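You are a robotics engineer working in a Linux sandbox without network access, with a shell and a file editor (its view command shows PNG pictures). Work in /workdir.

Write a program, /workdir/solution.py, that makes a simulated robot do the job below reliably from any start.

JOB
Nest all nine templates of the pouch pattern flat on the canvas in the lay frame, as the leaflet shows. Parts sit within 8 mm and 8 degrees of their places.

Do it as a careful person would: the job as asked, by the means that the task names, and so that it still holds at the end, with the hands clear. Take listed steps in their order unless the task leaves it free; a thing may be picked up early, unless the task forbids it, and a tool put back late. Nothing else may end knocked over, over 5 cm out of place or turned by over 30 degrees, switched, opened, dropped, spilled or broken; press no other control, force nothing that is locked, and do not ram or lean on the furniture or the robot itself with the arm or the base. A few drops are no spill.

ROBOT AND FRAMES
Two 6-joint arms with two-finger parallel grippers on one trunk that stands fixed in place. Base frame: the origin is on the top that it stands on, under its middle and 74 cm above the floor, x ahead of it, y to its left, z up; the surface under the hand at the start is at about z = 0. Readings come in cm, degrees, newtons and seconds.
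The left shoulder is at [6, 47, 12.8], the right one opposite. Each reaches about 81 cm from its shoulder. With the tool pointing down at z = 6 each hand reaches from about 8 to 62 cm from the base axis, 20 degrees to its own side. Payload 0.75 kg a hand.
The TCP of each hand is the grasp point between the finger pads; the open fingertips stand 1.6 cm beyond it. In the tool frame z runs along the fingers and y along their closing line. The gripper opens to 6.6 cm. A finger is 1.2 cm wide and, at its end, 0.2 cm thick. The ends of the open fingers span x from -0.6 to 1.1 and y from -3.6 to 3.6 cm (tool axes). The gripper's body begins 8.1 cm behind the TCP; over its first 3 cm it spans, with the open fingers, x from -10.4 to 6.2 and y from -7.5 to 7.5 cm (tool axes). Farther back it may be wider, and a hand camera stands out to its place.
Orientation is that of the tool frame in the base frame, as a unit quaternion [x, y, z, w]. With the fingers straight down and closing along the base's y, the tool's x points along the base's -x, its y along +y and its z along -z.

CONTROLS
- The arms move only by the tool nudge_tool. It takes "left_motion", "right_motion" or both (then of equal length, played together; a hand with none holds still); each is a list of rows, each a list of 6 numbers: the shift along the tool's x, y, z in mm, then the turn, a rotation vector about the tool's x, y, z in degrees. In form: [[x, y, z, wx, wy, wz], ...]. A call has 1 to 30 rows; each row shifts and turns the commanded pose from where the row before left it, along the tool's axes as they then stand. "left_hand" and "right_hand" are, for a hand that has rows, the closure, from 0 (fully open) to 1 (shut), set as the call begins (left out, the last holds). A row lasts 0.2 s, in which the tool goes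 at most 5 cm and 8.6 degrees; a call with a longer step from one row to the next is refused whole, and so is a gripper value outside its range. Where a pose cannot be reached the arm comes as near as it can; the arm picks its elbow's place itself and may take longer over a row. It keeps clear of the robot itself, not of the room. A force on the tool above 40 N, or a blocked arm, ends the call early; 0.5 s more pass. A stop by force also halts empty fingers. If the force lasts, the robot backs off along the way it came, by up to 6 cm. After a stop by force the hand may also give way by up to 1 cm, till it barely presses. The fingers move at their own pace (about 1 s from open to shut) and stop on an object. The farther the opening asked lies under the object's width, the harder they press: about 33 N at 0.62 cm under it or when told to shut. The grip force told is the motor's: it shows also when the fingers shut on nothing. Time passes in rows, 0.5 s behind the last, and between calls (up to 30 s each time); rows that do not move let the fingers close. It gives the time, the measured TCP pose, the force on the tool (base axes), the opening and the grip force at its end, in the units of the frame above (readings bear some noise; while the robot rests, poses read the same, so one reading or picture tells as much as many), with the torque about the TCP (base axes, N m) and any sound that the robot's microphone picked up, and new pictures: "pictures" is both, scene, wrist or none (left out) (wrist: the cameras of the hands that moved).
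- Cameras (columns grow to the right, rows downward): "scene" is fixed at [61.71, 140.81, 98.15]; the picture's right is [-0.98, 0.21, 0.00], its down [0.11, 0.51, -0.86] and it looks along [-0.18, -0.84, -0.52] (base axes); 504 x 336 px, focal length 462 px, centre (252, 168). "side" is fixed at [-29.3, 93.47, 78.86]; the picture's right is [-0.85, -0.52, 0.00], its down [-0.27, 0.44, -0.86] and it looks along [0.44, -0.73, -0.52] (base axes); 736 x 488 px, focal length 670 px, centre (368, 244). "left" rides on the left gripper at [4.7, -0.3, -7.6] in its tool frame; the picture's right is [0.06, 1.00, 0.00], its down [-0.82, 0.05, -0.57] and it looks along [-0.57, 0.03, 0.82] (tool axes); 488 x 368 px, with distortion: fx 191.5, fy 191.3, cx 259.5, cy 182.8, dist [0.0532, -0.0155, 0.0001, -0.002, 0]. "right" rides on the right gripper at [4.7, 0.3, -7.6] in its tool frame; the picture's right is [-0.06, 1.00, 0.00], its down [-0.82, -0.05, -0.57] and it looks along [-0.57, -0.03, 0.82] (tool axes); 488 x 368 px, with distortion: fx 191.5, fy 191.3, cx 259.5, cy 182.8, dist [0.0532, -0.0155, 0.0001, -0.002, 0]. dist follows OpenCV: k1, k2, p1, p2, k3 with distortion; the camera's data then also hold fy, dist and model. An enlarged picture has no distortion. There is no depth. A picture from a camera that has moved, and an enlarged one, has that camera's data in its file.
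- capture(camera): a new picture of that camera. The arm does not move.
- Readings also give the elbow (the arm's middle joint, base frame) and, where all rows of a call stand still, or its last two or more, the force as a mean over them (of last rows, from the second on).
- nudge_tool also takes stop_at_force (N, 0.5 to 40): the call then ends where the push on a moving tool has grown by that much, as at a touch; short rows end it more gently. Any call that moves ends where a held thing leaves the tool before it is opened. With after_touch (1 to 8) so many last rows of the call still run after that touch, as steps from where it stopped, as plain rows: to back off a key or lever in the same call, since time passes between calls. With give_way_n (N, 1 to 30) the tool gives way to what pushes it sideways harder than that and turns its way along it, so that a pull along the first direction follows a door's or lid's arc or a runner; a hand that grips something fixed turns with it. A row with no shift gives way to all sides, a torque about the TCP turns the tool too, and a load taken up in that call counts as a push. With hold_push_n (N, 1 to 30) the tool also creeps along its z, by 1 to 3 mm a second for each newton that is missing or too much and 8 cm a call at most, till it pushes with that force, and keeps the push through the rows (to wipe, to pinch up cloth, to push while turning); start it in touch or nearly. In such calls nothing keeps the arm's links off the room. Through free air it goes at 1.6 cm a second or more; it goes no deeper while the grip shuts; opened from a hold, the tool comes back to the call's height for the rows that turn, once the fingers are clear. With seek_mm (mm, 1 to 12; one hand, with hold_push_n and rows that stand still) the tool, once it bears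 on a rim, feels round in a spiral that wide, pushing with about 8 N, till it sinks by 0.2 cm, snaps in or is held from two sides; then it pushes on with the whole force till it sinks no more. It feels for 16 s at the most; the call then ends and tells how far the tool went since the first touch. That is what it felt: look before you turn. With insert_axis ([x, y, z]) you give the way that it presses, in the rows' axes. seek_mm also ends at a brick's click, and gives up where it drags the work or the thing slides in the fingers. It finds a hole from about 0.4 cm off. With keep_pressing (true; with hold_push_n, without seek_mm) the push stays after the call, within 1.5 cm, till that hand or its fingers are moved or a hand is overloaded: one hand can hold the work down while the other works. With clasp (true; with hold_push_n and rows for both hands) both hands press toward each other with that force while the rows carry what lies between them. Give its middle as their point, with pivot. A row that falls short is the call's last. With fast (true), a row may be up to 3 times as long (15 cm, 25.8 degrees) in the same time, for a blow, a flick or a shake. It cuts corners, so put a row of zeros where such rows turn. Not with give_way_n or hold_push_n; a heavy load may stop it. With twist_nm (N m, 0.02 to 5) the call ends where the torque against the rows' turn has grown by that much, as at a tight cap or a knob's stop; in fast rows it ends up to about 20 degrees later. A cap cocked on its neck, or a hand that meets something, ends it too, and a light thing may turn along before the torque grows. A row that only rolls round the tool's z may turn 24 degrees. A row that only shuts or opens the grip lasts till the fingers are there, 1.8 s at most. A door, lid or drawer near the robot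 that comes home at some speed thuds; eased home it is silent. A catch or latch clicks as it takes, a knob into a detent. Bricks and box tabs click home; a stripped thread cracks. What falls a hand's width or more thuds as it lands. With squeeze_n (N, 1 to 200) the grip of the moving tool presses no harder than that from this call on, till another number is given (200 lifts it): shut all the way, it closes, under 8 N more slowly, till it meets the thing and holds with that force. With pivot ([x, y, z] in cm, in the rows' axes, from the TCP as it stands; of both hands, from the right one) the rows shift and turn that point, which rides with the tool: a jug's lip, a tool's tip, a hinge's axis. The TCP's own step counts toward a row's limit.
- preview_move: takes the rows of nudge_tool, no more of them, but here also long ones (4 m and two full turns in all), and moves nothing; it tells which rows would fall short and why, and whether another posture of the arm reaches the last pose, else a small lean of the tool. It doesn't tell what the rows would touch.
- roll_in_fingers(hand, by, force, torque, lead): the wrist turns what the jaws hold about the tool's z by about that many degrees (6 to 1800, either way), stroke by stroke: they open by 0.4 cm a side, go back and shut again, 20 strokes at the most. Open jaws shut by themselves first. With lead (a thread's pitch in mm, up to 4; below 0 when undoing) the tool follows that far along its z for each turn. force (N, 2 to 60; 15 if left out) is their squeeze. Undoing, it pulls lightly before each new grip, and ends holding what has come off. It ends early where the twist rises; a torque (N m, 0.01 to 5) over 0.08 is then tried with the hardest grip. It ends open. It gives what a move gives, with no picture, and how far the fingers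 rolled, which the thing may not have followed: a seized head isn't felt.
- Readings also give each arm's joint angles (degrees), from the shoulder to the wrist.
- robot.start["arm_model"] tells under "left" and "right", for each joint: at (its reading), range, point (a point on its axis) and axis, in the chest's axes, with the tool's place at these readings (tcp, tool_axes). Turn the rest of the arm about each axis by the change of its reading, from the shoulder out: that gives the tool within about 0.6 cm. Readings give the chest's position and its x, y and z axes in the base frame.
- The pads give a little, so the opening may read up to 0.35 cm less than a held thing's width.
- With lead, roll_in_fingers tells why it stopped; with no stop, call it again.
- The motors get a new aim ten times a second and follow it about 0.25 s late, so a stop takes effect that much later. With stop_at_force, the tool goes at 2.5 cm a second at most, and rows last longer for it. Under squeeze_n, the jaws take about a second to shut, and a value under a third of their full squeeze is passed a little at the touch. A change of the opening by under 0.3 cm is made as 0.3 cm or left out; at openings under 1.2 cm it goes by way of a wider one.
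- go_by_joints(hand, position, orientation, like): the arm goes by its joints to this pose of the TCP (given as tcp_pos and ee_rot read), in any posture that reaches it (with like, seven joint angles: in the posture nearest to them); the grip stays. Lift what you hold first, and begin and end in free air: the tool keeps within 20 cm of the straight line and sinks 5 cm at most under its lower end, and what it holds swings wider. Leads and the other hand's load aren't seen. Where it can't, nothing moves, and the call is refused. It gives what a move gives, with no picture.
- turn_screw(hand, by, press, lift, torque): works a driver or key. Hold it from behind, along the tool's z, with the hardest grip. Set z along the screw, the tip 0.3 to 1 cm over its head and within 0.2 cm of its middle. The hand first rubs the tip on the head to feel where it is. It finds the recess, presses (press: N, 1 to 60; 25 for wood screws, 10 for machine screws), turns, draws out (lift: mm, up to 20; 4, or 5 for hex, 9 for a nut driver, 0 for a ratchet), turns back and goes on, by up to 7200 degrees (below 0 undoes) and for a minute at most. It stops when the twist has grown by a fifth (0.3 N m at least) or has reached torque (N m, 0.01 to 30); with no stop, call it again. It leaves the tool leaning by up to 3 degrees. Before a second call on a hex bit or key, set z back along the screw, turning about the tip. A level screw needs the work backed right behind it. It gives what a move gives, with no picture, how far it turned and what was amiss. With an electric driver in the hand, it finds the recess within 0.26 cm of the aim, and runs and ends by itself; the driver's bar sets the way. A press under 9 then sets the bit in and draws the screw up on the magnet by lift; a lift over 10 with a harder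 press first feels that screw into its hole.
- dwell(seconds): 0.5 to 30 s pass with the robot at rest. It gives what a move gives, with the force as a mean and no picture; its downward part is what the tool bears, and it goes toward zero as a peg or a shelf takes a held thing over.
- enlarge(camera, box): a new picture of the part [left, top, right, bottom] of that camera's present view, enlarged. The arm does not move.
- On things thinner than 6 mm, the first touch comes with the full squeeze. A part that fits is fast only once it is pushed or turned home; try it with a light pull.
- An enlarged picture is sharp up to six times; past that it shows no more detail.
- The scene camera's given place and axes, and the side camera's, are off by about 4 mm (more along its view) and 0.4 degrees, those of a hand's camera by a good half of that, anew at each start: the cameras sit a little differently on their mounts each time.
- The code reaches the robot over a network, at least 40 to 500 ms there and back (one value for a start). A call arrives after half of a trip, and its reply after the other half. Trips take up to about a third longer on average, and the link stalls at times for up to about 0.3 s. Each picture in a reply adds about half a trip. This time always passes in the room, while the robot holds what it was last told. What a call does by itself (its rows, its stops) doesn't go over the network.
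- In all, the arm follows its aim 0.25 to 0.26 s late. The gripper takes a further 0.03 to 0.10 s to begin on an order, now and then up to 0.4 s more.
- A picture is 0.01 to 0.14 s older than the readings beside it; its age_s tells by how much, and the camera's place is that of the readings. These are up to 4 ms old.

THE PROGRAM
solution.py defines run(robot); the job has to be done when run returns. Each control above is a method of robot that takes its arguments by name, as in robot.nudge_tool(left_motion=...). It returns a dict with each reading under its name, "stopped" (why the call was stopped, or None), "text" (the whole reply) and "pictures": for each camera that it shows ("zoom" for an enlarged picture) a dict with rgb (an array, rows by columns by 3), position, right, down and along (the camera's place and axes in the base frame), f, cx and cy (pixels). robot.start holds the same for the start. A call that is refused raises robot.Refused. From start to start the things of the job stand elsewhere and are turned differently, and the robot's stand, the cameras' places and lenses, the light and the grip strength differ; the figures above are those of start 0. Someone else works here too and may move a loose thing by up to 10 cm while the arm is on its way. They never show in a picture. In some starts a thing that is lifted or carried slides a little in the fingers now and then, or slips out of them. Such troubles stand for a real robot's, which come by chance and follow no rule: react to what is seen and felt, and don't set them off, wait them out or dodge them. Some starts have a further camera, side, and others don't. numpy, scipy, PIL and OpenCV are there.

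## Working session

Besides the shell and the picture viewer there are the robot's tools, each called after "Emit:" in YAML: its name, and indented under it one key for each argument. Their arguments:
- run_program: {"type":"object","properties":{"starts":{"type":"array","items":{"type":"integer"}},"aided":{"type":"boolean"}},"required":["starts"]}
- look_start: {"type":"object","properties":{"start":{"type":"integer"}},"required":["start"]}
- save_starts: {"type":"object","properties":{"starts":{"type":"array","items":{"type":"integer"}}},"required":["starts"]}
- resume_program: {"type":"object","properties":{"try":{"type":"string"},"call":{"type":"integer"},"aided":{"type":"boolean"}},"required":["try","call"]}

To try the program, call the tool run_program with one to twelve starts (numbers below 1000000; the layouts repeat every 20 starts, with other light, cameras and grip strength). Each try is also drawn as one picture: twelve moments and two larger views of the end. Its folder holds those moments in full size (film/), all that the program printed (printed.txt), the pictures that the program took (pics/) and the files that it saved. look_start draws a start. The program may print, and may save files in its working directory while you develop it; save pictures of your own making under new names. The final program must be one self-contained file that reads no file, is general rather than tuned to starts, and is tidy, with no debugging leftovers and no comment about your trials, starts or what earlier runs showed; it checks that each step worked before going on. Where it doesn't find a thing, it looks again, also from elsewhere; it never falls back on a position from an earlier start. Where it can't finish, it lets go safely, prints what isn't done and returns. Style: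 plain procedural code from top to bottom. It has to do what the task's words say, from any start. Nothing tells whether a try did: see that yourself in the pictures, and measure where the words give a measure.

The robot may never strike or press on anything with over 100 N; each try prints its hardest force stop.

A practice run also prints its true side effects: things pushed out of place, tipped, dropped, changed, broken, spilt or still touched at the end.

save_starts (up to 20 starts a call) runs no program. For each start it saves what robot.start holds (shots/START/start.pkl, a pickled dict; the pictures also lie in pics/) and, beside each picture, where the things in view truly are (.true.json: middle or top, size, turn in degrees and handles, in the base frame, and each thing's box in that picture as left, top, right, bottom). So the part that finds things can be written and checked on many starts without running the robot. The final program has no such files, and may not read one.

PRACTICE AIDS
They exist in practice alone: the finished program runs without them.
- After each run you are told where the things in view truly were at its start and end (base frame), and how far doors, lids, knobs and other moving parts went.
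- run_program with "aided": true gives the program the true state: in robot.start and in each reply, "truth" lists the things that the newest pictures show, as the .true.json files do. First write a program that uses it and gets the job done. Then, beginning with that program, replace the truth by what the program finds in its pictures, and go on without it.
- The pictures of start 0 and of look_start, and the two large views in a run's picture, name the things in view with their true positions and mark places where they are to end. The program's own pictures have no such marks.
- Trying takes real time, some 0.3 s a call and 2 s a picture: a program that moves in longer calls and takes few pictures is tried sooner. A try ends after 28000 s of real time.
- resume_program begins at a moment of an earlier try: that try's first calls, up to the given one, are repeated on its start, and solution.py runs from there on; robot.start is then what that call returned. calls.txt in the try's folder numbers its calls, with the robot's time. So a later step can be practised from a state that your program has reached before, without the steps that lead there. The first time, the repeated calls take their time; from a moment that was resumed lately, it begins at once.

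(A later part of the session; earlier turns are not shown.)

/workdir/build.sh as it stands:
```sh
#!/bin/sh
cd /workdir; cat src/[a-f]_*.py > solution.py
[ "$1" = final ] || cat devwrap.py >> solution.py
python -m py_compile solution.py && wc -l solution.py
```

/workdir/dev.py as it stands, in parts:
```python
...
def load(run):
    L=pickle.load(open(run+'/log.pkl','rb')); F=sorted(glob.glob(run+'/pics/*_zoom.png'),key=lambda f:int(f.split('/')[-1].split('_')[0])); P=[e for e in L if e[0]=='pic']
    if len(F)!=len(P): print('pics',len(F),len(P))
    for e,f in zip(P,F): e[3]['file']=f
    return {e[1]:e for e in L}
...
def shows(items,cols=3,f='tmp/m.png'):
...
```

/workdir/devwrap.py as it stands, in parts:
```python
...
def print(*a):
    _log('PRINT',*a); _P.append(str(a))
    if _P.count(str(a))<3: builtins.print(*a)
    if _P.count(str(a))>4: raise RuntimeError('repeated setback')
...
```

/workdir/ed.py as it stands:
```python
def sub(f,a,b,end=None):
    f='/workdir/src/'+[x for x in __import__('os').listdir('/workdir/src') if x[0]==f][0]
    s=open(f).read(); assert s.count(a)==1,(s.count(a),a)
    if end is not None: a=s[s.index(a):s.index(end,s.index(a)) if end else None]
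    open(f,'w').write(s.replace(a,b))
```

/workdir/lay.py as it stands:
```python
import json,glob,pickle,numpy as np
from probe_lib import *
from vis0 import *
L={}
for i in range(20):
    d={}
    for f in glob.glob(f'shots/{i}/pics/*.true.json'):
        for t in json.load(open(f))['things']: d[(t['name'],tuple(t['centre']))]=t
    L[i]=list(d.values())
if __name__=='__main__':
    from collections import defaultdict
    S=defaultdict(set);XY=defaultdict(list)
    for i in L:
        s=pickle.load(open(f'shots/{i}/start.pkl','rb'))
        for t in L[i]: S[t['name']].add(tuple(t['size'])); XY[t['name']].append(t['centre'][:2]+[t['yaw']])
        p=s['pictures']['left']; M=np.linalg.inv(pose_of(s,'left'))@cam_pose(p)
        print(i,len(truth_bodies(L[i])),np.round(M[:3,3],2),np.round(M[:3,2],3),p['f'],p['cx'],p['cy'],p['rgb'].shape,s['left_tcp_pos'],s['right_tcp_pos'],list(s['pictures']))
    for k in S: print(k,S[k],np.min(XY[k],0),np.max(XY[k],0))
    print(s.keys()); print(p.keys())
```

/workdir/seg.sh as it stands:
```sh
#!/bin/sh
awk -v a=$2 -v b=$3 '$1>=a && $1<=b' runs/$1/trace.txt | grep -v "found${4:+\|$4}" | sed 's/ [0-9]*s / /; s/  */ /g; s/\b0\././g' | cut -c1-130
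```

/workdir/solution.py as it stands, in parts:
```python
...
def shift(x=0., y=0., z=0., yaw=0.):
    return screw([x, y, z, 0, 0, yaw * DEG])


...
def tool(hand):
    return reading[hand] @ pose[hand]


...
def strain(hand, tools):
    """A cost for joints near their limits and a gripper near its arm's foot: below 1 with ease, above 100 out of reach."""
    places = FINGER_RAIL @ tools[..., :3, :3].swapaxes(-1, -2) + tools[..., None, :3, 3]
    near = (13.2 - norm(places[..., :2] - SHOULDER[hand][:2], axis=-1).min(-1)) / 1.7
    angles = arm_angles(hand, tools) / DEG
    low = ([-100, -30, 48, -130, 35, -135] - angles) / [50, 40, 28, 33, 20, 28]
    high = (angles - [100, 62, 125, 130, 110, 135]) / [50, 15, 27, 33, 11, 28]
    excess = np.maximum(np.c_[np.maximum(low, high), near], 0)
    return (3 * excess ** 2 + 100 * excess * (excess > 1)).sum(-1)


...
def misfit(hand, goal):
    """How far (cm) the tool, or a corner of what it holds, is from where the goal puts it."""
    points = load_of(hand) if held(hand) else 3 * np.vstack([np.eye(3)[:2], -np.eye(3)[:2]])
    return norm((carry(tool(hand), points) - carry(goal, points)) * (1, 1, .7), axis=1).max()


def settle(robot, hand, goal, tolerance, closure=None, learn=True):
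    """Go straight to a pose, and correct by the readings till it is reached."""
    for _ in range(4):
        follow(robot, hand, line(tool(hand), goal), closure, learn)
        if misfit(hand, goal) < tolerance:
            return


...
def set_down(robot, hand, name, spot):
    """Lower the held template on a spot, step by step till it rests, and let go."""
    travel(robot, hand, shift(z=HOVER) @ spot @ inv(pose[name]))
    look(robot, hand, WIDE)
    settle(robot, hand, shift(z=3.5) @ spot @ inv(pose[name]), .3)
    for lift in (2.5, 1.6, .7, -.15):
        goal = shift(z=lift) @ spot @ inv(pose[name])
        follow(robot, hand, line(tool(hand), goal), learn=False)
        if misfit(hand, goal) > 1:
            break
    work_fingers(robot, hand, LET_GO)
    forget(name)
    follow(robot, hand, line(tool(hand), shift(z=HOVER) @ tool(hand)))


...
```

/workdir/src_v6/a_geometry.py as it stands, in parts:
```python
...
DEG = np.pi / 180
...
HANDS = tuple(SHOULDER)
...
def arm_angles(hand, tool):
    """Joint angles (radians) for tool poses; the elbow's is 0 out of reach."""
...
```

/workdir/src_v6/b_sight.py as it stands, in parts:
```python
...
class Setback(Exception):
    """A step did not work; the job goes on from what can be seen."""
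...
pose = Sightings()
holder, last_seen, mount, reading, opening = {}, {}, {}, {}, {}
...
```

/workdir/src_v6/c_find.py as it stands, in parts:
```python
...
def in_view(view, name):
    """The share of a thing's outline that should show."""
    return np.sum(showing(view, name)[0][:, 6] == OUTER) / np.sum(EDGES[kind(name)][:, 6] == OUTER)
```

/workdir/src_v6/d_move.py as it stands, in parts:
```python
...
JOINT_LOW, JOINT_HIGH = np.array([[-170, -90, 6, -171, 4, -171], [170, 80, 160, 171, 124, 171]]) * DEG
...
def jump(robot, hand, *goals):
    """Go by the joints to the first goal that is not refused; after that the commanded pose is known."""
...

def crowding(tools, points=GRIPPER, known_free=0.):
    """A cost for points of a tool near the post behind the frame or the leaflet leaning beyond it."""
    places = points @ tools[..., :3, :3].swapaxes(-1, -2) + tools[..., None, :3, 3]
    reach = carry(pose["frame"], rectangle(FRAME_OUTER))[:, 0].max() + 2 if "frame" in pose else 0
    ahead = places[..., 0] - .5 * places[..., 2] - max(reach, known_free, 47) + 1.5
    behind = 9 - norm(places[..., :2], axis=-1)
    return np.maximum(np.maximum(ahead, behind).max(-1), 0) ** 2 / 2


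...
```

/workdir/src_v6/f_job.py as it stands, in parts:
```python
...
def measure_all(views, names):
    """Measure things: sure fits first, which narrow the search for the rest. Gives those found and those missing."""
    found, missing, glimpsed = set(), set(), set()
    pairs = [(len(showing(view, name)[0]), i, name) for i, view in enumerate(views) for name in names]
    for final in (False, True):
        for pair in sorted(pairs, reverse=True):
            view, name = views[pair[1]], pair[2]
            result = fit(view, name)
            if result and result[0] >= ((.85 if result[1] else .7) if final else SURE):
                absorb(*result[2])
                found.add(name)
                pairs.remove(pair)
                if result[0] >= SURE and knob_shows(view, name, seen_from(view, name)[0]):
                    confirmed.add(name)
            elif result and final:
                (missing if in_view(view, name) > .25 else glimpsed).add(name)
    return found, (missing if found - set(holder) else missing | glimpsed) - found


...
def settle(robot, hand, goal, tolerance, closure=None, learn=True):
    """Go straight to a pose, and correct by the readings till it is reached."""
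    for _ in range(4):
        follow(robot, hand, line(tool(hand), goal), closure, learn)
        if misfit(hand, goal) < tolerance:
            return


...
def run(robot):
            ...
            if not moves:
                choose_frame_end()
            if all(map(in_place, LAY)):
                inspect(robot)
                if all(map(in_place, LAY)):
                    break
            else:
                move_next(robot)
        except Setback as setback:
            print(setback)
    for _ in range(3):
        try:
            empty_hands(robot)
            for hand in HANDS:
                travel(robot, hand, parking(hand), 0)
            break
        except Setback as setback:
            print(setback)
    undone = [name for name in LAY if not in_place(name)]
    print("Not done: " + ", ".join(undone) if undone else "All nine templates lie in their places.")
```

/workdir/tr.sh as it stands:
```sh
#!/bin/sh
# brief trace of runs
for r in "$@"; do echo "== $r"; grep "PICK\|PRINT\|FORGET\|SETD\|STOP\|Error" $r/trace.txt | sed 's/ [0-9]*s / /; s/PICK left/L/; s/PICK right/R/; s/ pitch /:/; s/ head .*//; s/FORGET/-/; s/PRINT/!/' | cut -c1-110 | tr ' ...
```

```bash
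cd /workdir && ./tr.sh runs/018_*; python - <<'E'
exec(open('dev.py').read())
L=load('runs/018_start16'); last=None
for n,e in L.items():
    if e[0]=='pic' and e[5]:
        f=[x for x in e[5] if x['name']=='lay frame']
        if f and (last is None or norm(f[0]['centre']-last)>.1): last=np.array(f[0]['centre']); print(n,last,f[0]['yaw'])
E
```

```text
== runs/018_start11
15 L gusset:-8;43 R tab:0;77 R side 1:8;82 - side 1;112 L face:-15;143 R side 2:0;155 ! FRAME SHIFT 3.7;178 - side 1;178 - frame;178 - tab;178 - gusset;178 - face;178 - side 2;181 - face;205 R side 1:0;218 SETDOWN side 1;228 - side 1;232 R side 2:8;240 SETDOWN side 2;249 - side 2;252 R side 1:8;262 ! DROP side 1 [ 35.23 -22.15   7.18];264 - side 1;264 ! forced drop of side 1;266 - body;266 R side 1:0;278 SETDOWN side 1;287 - side 1;291 R side 1:-15;358 R side 2:0;409 R body:0;424 ! DROP body [26.88 -2.38  7.56];426 - body;426 ! forced drop of body;428 R body:0;457 L pocket:-8;490 R sole:16;544 L flap:0;590 ! All nine templates lie in their places.;
== runs/018_start15
10 L gusset:-23;39 R tab:0;69 L face:0;100 L face:-8;133 R side 1:0;162 L side 1:0;188 R side 2:0;198 ! FRAME SHIFT 5.1;200 ! DROP side 2 [ 36.62 -31.55   7.32];202 - side 2;202 ! forced drop of side 2;204 - frame;204 - sole;211 - side 1;215 - gusset;215 - face;215 R side 2:0;224 SETDOWN side 2;233 - side 2;263 R tab:0;266 - tab;266 ! the tab has moved;266 L side 2:0;276 SETDOWN side 2;286 - side 2;289 R side 1:0;322 L side 1:0;349 L side 2:0;378 R side 2:-8;409 R body:0;435 L pocket:-23;472 R sole:0;485 ! DROP sole [ 31.81 -15.05   7.53];487 - sole;487 ! forced drop of sole;489 - side 2;491 - body;493 - pocket;500 R sole:0;509 SETDOWN sole;519 - sole;526 R sole:0;555 L flap:0;602 ! All nine templates lie in their places.;
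== runs/018_start16
15 L gusset:0;42 R tab:8;48 - tab;48 ! the tab is not where it was;52 R tab:0;79 R side 1:8;108 L face:-15;141 R side 2:16;167 R body:-15;175 ! FRAME SHIFT 6.5;177 ! DROP body [30.53 -8.61  7.29];179 - body;179 ! forced drop of body;181 - frame;181 - gusset;183 - face;192 - side 2;218 L gusset:0;220 - tab;220 - gusset;220 ! the gusset has moved;220 R body:0;229 SETDOWN body;238 - body;239 R side 1:0;241 - side 1;241 ! the side 1 is not where it was;245 - frame;260 R side 2:8;269 SETDOWN side 2;279 - side 2;283 L side 1:-15;295 ! DROP side 1 [29.46  5.11  7.8 ];297 - side 1;297 ! forced drop of side 1;300 L side 1:16;338 R side 2:16;364 R body:16;400 L side 2:0;419 L pocket:0;451 R sole:24;537 L sole:0;557 R body:0;561 - side 1;582 L gusset:-8;603 L side 2:0;622 L flap:0;656 L face:-8;673 ! All nine templates lie in their places.;
== runs/018_start17
27 L gusset:-8;41 ! DROP gusset [39.06 42.34  7.34];43 - gusset;43 ! forced drop of gusset;46 L gusset:-8;74 R tab:-15;86 ! DROP tab [ 26.41 -24.16   7.4 ];88 - tab;88 ! forced drop of tab;90 R tab:16;122 R side 1:0;154 L side 1:-8;184 L face:-8;214 R side 2:0;224 ! FRAME SHIFT 5.1;228 - gusset;228 - tab;228 - frame;259 R body:-15;294 R side 2:0;313 L pocket:8;348 R sole:-15;391 L flap:0;428 ! All nine templates lie in their places.;
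== runs/018_start6
15 L gusset:-8;30 ! DROP gusset [34.29 42.09  7.11];32 - gusset;32 ! forced drop of gusset;35 L gusset:-8;65 R tab:8;105 R side 1:0;137 L side 1:0;168 L face:0;197 R side 2:0;206 ! FRAME SHIFT 6.5;210 - gusset;210 - frame;210 - tab;213 - side 1;213 - face;242 R body:-15;255 ! DROP body [35.78 -8.2   7.21];257 - body;257 ! forced drop of body;260 R body:16;295 L pocket:-8;335 R sole:-15;376 L flap:0;415 ! All nine templates lie in their places.;
== runs/018_start9
15 L gusset:-15;42 R tab:-8;60 ! DROP tab [ 34.18 -25.01   7.47];62 - tab;62 ! forced drop of tab;67 R tab:8;101 R side 1:8;117 - frame;119 ! DROP side 1 [ 33.81 -22.87  16.45];121 - side 1;121 ! forced drop of side 1;125 R side 1:-8;155 L side 1:0;183 L face:0;214 R side 2:0;223 ! FRAME SHIFT 6.9;227 - frame;227 - gusset;227 - tab;230 - side 1;230 - face;252 R body:-8;279 L pocket:-23;311 R sole:0;346 L flap:0;385 ! All nine templates lie in their places.;
4 [28.5  6.8  1. ] 150.0
492 [28.1  5.7  0.9] 149.0
498 [27.8  5.   0.9] 149.0
531 [27.7  5.   0.9] 149.0
```

```bash
cd /workdir && ./seg.sh 018_start16 451 560 settle; echo; ./seg.sh 018_start9 101 121 settle
```

```text
451 look l d [ .02 .02 .01 -.59 .22 .15] ALL100 fr100 bo100 gu98 si2100 po100 fa100 ta100
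451 LAID pocket [ . -.01 -. .01 -.01 .16]
451 PICK right sole pitch 24 head -90
454 look r d [ .14 .13 .03 .01 .38 -.01] ALL90w so100w fr84 si1100 gu100 fr84
456 look r d [-.05 -.04 -.01 -.03 .01 -.03] so100
459 look r d [-.01 -.02 -. -.34 .05 -.12] so100
460 held 1.63
460 LOWER sole 
463 look r d [-.07 -.13 -.02 .07 .05 .03] so91 ALL96w so91 fr100w po100 so91
469 look r d [-.02 .1 .02 .15 .22 .12] so100 so95 ALL86w ALL88w ALL99w so97 so100 bo100w fr89 po98 fa100w fr97 bo100 fr89
469 bring z1.00 off .26 [ .13 -.09 .28 .16 .09 -.08] gap .08 h 1.27 1.30
475 look r d [ . .01 .06 -.03 -.12 -.03] so62 so70 so100 so100 ALL96w ALL99 so100 po100 so100 bo100 fr96 fr95 fa100 bo100
475 bring z0.12 off .73 [ .06 -.37 .58 -5.92 .25 -.34] gap -.21 h .35 1.05
481 look r d [-.01 -.01 -.22 .06 .02 .09] so100 so100 ALL97w ALL99 so100 po100 so100 bo100w fa100w fr90 fr94 bo100 fr90
481 bring z1.00 off .16 [-.02 -.01 -.19 -.03 .27 -.04] gap .16 h .78 .83
487 look r d [ .04 .02 .1 .05 -.08 -.07] so61 so76 so100 so100 ALL100w ALL100 so100 po100 so100 bo100w fa100w fr100 fr89 bo100 fr8
487 bring z0.12 off .48 [-.01 -.23 .25 -5.81 .38 -.92] gap -.11 h .02 .72
493 look r d [-1.46 .24 .21 .77 -.5 .13] so37 so83 so94 so98 ALL22w ALL99w ALL85w ALL90w so100 bo100w so96 po63 fa98w bo100 po61 p
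493 bring z1.00 off .83 [-.06 .34 -.95 .13 1.3 -.31] gap -.04 h -.09 .18
499 look r d [-.77 .12 .01 1.09 -.09 .12] so88 so95 so96 so98 ALL36w ALL99w ALL95w so95 so88 bo100w po100w fa100w bo100 so88
499 bring z1.00 off .89 [-.04 .39 -.92 1.42 1.87 -.4 ] gap -.08 h -.16 .33
505 look r d [ .12 -.08 .1 -1.07 .29 -.03] so98 so98 ALL82w ALL88w ALL93 po99 bo100 so98 so98 fa98 bo100 fr38 fr38
505 bring z1.00 off .32 [-.03 .11 .34 -.25 -.31 .54] gap .18 h 1.30 1.38
508 look r d [-.01 .02 -.02 .01 -.04 .03] so100 so98 ALL97 ALL98 bo100w so98 po98 so100 fa100w bo100
508 bring z0.12 off .11 [-.03 .07 .04 .19 .38 -.16] gap .24 h .11 .20
508 SLIDE sole
514 look r d [-.04 .03 -.05 .11 -.03 -.04] so98 so97 ALL93w ALL99 so95 bo100w so100 fa100w po100 bo77 bo77
514 bring z0.06 off .88 [-.79 .38 -.01 .9 1.05 -.07] gap -.05 h -.10 .19
520 look r d [-.04 .04 -.03 .15 -.02 .03] so100 so96 ALL96 ALL98 bo100w so96 so100 po100 fa100w bo100
520 bring z0.06 off .89 [-.77 .41 .01 .78 1.19 -.23] gap -.07 h -.08 .22
526 look r d [-. -. -.01 .11 . -.02] so98 so95 ALL100w ALL100 bo97 so95 so94 po100 fa100 bo100
526 bring z0.06 off .87 [-.75 .41 .03 .7 1.02 -.22] gap -.06 h -.04 .22
532 look r d [-.03 .02 -.02 .02 .07 .02] so98 so95 ALL100w ALL99 bo100 so95 po98 so98 fa100 bo100
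532 bring z0.06 off .86 [-.72 .42 .05 .73 .96 -.26] gap -.07 h -.02 .23
534 search [29.88 12.23 15. ]
537 look r d [ .15 -1.08 .32 -.91 -.04 -.22] ALL94w fr98 fa100 gu98 bo100 so100 si1100 si2100 po100 ta100
537 LAID sole [-.77 .46 -.01 .08 -.04 .38]
537 PICK left sole pitch 0 head -140
540 look l d [-.88 1.27 .01 -1.94 -1.21 -.34] ALL98w fr99 so99 fa100 bo100 po98 gu61 si192 gu61 si192
542 look l d [-.12 .23 -.04 .78 .52 .05] ALL98 so97 bo100 fr100 fa100 po97
544 look l d [-. .05 .03 .23 .21 . ] ALL98 so98 bo99 fr98 fa100 po97
546 look l d [-.07 .08 .01 .43 .12 .12] ALL99 so98 bo100 fr100 fa100 po100
547 held 1.63
547 SLIDE sole
552 look l d [ .02 -.04 -. .17 .13 .07] so100 so100 ALL100 ALL100 bo100w so100 so100 fa100 po97w fr100
552 bring z0.06 off .07 [ . -.06 -.02 -.61 -.08 .01] gap .09 h -.00 .08
554 search [29.87 12.19 15. ]
557 look l d [ .63 -.48 -.07 .29 2.4 1.02] ALL58w ALL69w fr47w fa72 gu0w so0w po33w bo0w si260w fr47w fa73 gu100 so58w po0 bo0 si1
557 LAID sole [ .05 -.11 .14 -.04 -.83 -.24]
557 PICK right body pitch 0 head 60

101 look r d [-.04 .05 .09 .17 -.38 -.05] ALL96 fr95 gu100 ta97 so100
101 LAID tab [ .18 .11 -. -.02 .02 .52]
101 PICK right side 1 pitch 8 head 20
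104 look r d [ . .07 -.07 -.3 -.35 -.01] si1100w bo100
106 look r d [-.02 .02 .04 .29 -.02 .11] si1100w bo100
109 look r d [-.03 -.01 -.02 .01 .12 . ] si1100 bo100
110 held 1.63
110 LOWER side 1 aside
114 look r d [-.15 .1 .03 -.07 .01 .05] si196 ALL96w fr95w si196 gu0 gu0
117 FORGET frame
117 look r d [ . . . -. . -.] si1100 si1100 ALL65w fr68w si1100 si1100 fr66w fr82w fr82w fr83w fr82w fr85w fr82w
117 search [38.41 1.12 22. ]
119 PRINT DROP side 1 [ 33.81 -22.87 16.45]
121 FORGET side 1
121 PRINT forced drop of side 1
121 search [38.41 1.12 22. ]
```

```bash
cd /workdir && awk '$1>=463 && $1<=520' runs/018_start16/trace.txt | grep settle; python - <<'E'
exec(open('dev.py').read())
L=load('runs/018_start16')
for n in range(462,515):
    e=L[n]
    if e[0]=='move':
        r=e[2]; C=e[3]['right']; j=np.delete(r['right_joint angles'],2)
        print(n,np.array(r['right_tcp_pos']),'cmd-read',C[:3,3]-r['right_tcp_pos'],'F',np.array(r['right_contact_force']),'j',j,'dj',arm_angles('right',C)/DEG-arm_angles('right',np.block([[Rotation.from_quat(r['right_ee_rot']).as_matrix(),np.array(r['right_tcp_pos'])[:,None]],[0,0,0,1]]))/DEG if 0 else '')
shows([('018_start16',469),('018_start16',475),('018_start16',493)],2)
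E
```

```text
467 1090s   settle 4 0.24/0.08
473 1098s   settle 4 0.54/0.14
479 1105s   settle 4 0.30/0.08
485 1113s   settle 4 0.24/0.14
491 1122s   settle 4 2.24/0.08
497 1130s   settle 4 1.52/0.08
503 1138s   settle 4 0.34/0.08
506 1140s   settle 1 0.11/0.14
512 1148s   settle 4 0.97/0.11
518 1155s   settle 4 0.95/0.11
462 [31.17 13.31  9.93] cmd-read [-0.09  0.25  2.22] F [ 3.7  8.9 -0.6] j [68.6 51.6 35.9 -4.4 68.5  8.2] dj 
464 [31.03 13.3   4.65] cmd-read [-0.09  0.46  2.38] F [-1.3  0.  -1.6] j [68.6 52.8 43.4 -4.3 60.3  8.5] dj 
465 [30.94 13.26  4.51] cmd-read [-0.03  0.5   2.57] F [ 0.9  0.9 -1.2] j [68.7 52.6 44.  -4.3 59.9  8.7] dj 
466 [30.8  13.22  5.08] cmd-read [0.07 0.52 2.05] F [-1.7 -4.  -1.6] j [68.8 51.9 44.4 -4.3 60.1  8.6] dj 
467 [30.77 13.4   5.22] cmd-read [0.07 0.38 1.89] F [-3.6 -6.7 -0.6] j [68.8 52.1 43.8 -4.3 60.2  8.9] dj 
470 [30.89 13.53  4.45] cmd-read [0.06 0.19 1.73] F [-0.2  0.5  0.9] j [68.8 51.9 46.  -4.5 57.3  8.9] dj 
471 [30.83 13.24  4.31] cmd-read [0.09 0.48 1.84] F [-3.6 -6.3 -0.8] j [68.7 51.9 46.  -4.3 58.   8.9] dj 
472 [30.86 13.33  4.27] cmd-read [0.09 0.38 1.93] F [-2.2 -6.9 -0.8] j [68.7 52.  46.  -4.3 57.6  8.9] dj 
473 [30.91 13.48  4.68] cmd-read [-0.    0.22  1.53] F [1.  2.3 1.5] j [68.7 52.  45.3 -4.3 58.1  8.9] dj 
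476 [30.99 13.5   5.11] cmd-read [-0.01  0.27  2.03] F [3.1 5.4 0.6] j [68.3 59.9 27.6 -2.5 73.4  7. ] dj 
477 [30.99 13.44  4.38] cmd-read [0.02 0.37 2.81] F [ 4.8 11.7 -0.6] j [68.3 59.9 29.1 -2.6 72.2  7. ] dj 
478 [31.   13.5   5.18] cmd-read [0.03 0.29 2.12] F [-1.4 -3.4 -1. ] j [68.3 59.7 27.9 -2.6 73.2  7. ] dj 
479 [30.97 13.41  4.57] cmd-read [0.04 0.39 2.74] F [-0.4 -0.4 -2.6] j [68.3 59.7 29.1 -2.5 72.4  7. ] dj 
482 [31.06 13.47  4.43] cmd-read [-0.02  0.4   1.86] F [ 0.6 -1.  -0.2] j [68.1 59.2 30.4 -2.3 71.   6.8] dj 
483 [31.05 13.54  4.27] cmd-read [-0.01  0.33  2.02] F [ 0.5 -0.5  0.3] j [68.2 59.4 30.4 -2.4 70.8  6.8] dj 
484 [30.97 13.41  4.11] cmd-read [0.11 0.47 2.2 ] F [2.5 8.3 1.8] j [68.2 58.9 31.6 -2.3 70.2  6.8] dj 
485 [31.04 13.52  4.11] cmd-read [0.01 0.34 2.18] F [2.1 7.2 1.4] j [68.2 59.5 30.5 -2.4 70.7  6.8] dj 
488 [30.32 11.75  3.64] cmd-read [-0.26 -0.32 -0.41] F [-0.4  0.2  5.9] j [67.8 65.  19.1 -0.8 84.3  5. ] dj 
489 [30.32 11.72  3.61] cmd-read [-0.27 -0.34 -0.49] F [2.2 6.9 9.4] j [67.8 66.1 16.9 -0.8 85.6  5.1] dj 
490 [30.33 11.71  3.57] cmd-read [-0.28 -0.37 -0.56] F [1.  2.6 8.2] j [67.8 68.7 11.7 -0.8 88.5  5. ] dj 
491 [30.33 11.71  3.56] cmd-read [-0.26 -0.34 -0.5 ] F [ 1.5  3.8 10.6] j [67.7 67.7 13.7 -0.8 87.5  5.1] dj 
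494 [30.02 11.02  3.52] cmd-read [-0.24 -0.4  -0.52] F [0.9 1.3 7.4] j [67.4 66.7 15.5  0.4 88.7  4.6] dj 
495 [30.02 11.    3.51] cmd-read [-0.25 -0.45 -0.66] F [-0.4  0.1  8.1] j [67.3 66.5 16.1  0.7 88.4  4.5] dj 
496 [30.02 10.98  3.5 ] cmd-read [-0.27 -0.49 -0.77] F [1.1 2.1 9.1] j [67.3 67.3 14.4  0.7 89.4  4.5] dj 
497 [30.01 10.97  3.49] cmd-read [-0.31 -0.5  -0.86] F [ 0.6  3.2 11.2] j [67.3 68.3 12.4  0.7 90.5  4.5] dj 
500 [30.15 11.26  3.85] cmd-read [0.06 0.26 2.07] F [ 2.   3.5 -1.7] j [66.7 65.9 16.7  2.6 87.4  3.5] dj 
501 [30.05 11.19  3.6 ] cmd-read [0.13 0.38 2.42] F [ 2.9  8.2 -0.4] j [66.7 64.5 19.9  2.7 85.6  3.5] dj 
502 [30.1  11.24  4.26] cmd-read [0.11 0.29 1.74] F [0.8 2.9 0.2] j [66.7 65.1 17.6  2.6 87.1  3.5] dj 
503 [30.17 11.25  4.78] cmd-read [0.04 0.3  1.24] F [-2.8 -6.5  0.7] j [66.6 64.4 18.   2.8 86.9  3.5] dj 
506 [30.2  11.29  3.59] cmd-read [0.   0.39 1.58] F [-1.5 -5.1 -0.2] j [66.7 65.8 17.4  2.5 86.8  4.1] dj 
509 [30.02 11.04  3.41] cmd-read [-1.08 -0.45 -1.56] F [ 3.2  3.5 12.4] j [66.7 68.1 12.9  2.6 90.   4.3] dj 
510 [30.01 11.03  3.4 ] cmd-read [-1.03 -0.46 -1.55] F [ 2.7  1.3 13.2] j [66.7 67.3 14.7  2.6 89.1  4.4] dj 
511 [30.   11.02  3.4 ] cmd-read [-1.02 -0.45 -1.55] F [ 1.4  3.3 13.3] j [66.7 68.7 11.8  2.6 90.7  4.5] dj 
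512 [30.   11.02  3.39] cmd-read [-1.04 -0.44 -1.54] F [ 3.2  2.5 13.1] j [66.7 68.9 11.4  2.6 90.9  4.5] dj 
```

View /workdir/tmp/m.png

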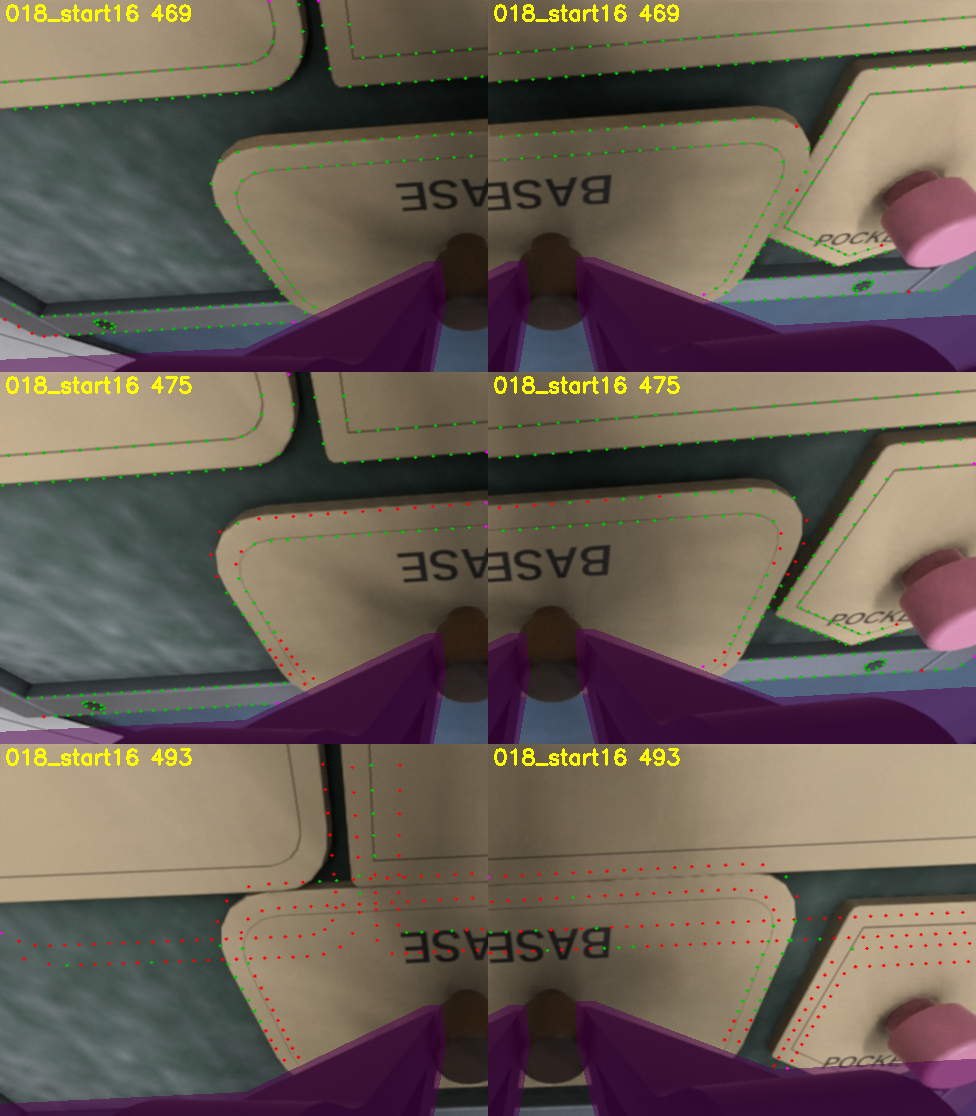

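```bash
cd /workdir && cat > e54.py <<'E'
exec(open('ed.py').read())
sub('f','''            elif result and final:
                (missing if in_view(view, name) > .25 else glimpsed).add(name)
    return found, (missing if found - set(holder) else missing | glimpsed) - found
''','''            elif result and final and in_view(view, name) > .25:
                missing.add(name)
            elif result and final and result[0] < .6:
                doubtful.add(name)
    return found, (missing if found - set(holder) else missing | doubtful) - found
''')
sub('f','''    """Measure things: sure fits first, which narrow the search for the rest. Gives those found and those missing."""
    found, missing, glimpsed = set(), set(), set()
''','''    """Measure things: sure fits first, which narrow the search for the rest. Gives those found and those missing.

    One of which little is in view counts as missing only if nothing else is where it was.
    """
    found, missing, doubtful = set(), set(), set()
''')
sub('f','''    """Go straight to a pose, and correct by the readings till it is reached."""
''','''    """Go straight to a pose, and correct by the readings till it is reached."""
    if not within_reach(hand, goal):
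        raise Setback(f"the {hand} hand cannot get there")
''')
sub('d','''def crowding(''','''def within_reach(hand, goal):
    angles = arm_angles(hand, goal @ inv(pose[hand]))
    return (JOINT_LOW < angles).all() and (angles < JOINT_HIGH).all() and angles[2] > 18 * DEG


def crowding(''')
sub('f','''        except Setback as setback:
            print(setback)
    for _ in range(3):''','''        except Setback as setback:
            print(setback)
        except robot.Refused as refusal:
            print(refusal)
            for hand in HANDS:
                jump(robot, hand, reading[hand])
    for _ in range(3):''')
E
python e54.py; python - <<'E'
# would within_reach have refused any settle goal in past runs? use the joint readings at low heights as a proxy
exec(open('/workdir/dev.py').read())
import collections
for run in sorted(glob.glob('/workdir/runs/01[4-8]_*')):
    L=pickle.load(open(run+'/log.pkl','rb')); J=[]
    for e in L:
        if e[0]=='move':
            for h in HANDS:
                if e[2][h+'_tcp_pos'][2]<7: J.append(np.delete(e[2][h+'_joint angles'],2))
    J=np.array(J)
    if J[:,2].min()<38 or J[:,4].min()<20 or J[:,4].max()>117 or abs(J[:,[3,5]]).max()>155: print(run[14:],J.min(0),J.max(0))
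E
awk 'length>120 {print FILENAME": "FNR": "length}' src/*.py
```

```text
017_start11 [   4.7  -15.    55.8 -151.9   18.8 -142.9] [ 90.3  46.3 142.6  22.   78.4 130.5]
017_start18 [   4.6  -13.6   45.8  -17.3   45.8 -132.8] [ 70.6  50.3 141.1  24.1  93.7 157.7]
018_start16 [  -7.1  -23.    11.4  -32.9   32.  -138.4] [ 82.   68.9 146.7  47.7 105.  142.8]
src/d_move.py: 107: 123
```

```bash
cd /workdir && cat > e55.py <<'E'
exec(open('ed.py').read())
sub('f','''    settle(robot, hand, shift(z=3.5) @ spot @ inv(pose[name]), .3)
    for lift in (2.5, 1.6, .7, -.15):
''','''    for lift in (4.5, 3.5, 2.5, 1.6, .7, -.15):
''')
sub('f','''        if misfit(hand, goal) > 1:
            break
''','''        if lift < 3 and tool(hand)[2, 3] > goal[2, 3] + .9:
            break
''')
sub('d','''    """A cost for joints near their limits and a gripper near its arm's foot: below 1 with ease, above 100 out of reach."""''','''    """A cost for joints near their limits and a gripper near its arm's foot: below 1 is easy, above 100 too far."""''')
E
python e55.py; ./build.sh final; python -m pyflakes solution.py 2>&1 | head; python - <<'E'
import re,ast
s=open('/workdir/solution.py').read(); t=ast.parse(s)
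names=[n.name for n in t.body if isinstance(n,(ast.FunctionDef,ast.ClassDef))]+[x.id for n in t.body if isinstance(n,ast.Assign) for x in ast.walk(n.targets[0]) if isinstance(x,ast.Name)]
print([n for n in names if len(re.findall(r'\b'+n+r'\b',s))<2], [n for n in set(names) if names.count(n)>1])
print(re.findall(r'.*(?:start\b|trial|debug|truth|run \d).*',s))
E
cp solution.py final_v7.py; rm -rf src_v7; cp -r src src_v7; ./build.sh
```

```text
1494 solution.py
python3.13: No module named pyflakes
['run'] ['EDGES']
['    for side, (start, end) in enumerate(zip(path, path[1:]), first):', '        length = norm(end - start)', '        rows += [(*(start + (end - start) * (i + .5) / count), *(end - start) / length, sort, side)', '    """The step from a guess that puts most edge points on edges, by ever narrower random trials."""', '        trials = chance.standard_normal((2500, 6)) @ np.linalg.cholesky(covariance).T', '        trials[0] = 0', '        score = votes[rows, np.clip(np.rint(trials @ slope.T).astype(int) + reach, 0, 2 * reach)].sum(1)', '        best = trials[np.argsort(((trials + step) @ prior * (trials + step)).sum(1) / 2 - score)[:40]]', '    for start in range(0, len(rows), 30):', '        reply = robot.nudge_tool(**{hand + "_motion": np.array(rows[start:start + 30]).tolist()}, **grip)', 'def line(start, end, pace=1.):', '    offset, turn = end[:3, 3] - start[:3, 3], unscrew(inv(start) @ end)[3:]', '    return [shift(*offset * k / count) @ start @ screw([0, 0, 0, *turn * k / count]) for k in range(1, count + 1)]', 'def route(hand, start, end, load=np.zeros((0, 3))):', '    bearings = [np.degrees(np.arctan2(*(matrix[:2, 3] - SHOULDER[hand][:2])[::-1])) for matrix in (start, end)]', '    turn = bearings[1] - bearings[0] + wrap(yaw_of(end) - bearings[1]) - wrap(yaw_of(start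) - bearings[0])', '    lean = unscrew(inv(start) @ shift(yaw=-turn) @ end)[3:]', '    offset = end[:3, 3] - start[:3, 3]', '            path[:, :3, :3] = (turning(2, turn * DEG * share ** timing) @ start[:3, :3]', '            path[:, :3, 3] = start[:3, 3] + np.outer(share, offset)', '    start = shift(z=lift) @ tool(hand)', '        follow(robot, hand, line(tool(hand), start))', '    follow(robot, hand, route(hand, start, goal, load_of(hand))[1], closure)', 'def best_grasp(name, start, costs):', '    totals = {key: cost + .5 * grasp_costs(key[0], name, start) for key, cost in costs.items()}', '    note(robot.start)']
1552 solution.py
```

```bash
cd /workdir && sed -i 's/\btrials\b/samples/g' src/b_sight.py && ./build.sh && grep -n "samples" src/b_sight.py | head -2
```

```text
1552 solution.py
246:    """The step from a guess that puts most edge points on edges, by ever narrower random samples."""
259:        samples = chance.standard_normal((2500, 6)) @ np.linalg.cholesky(covariance).T
```

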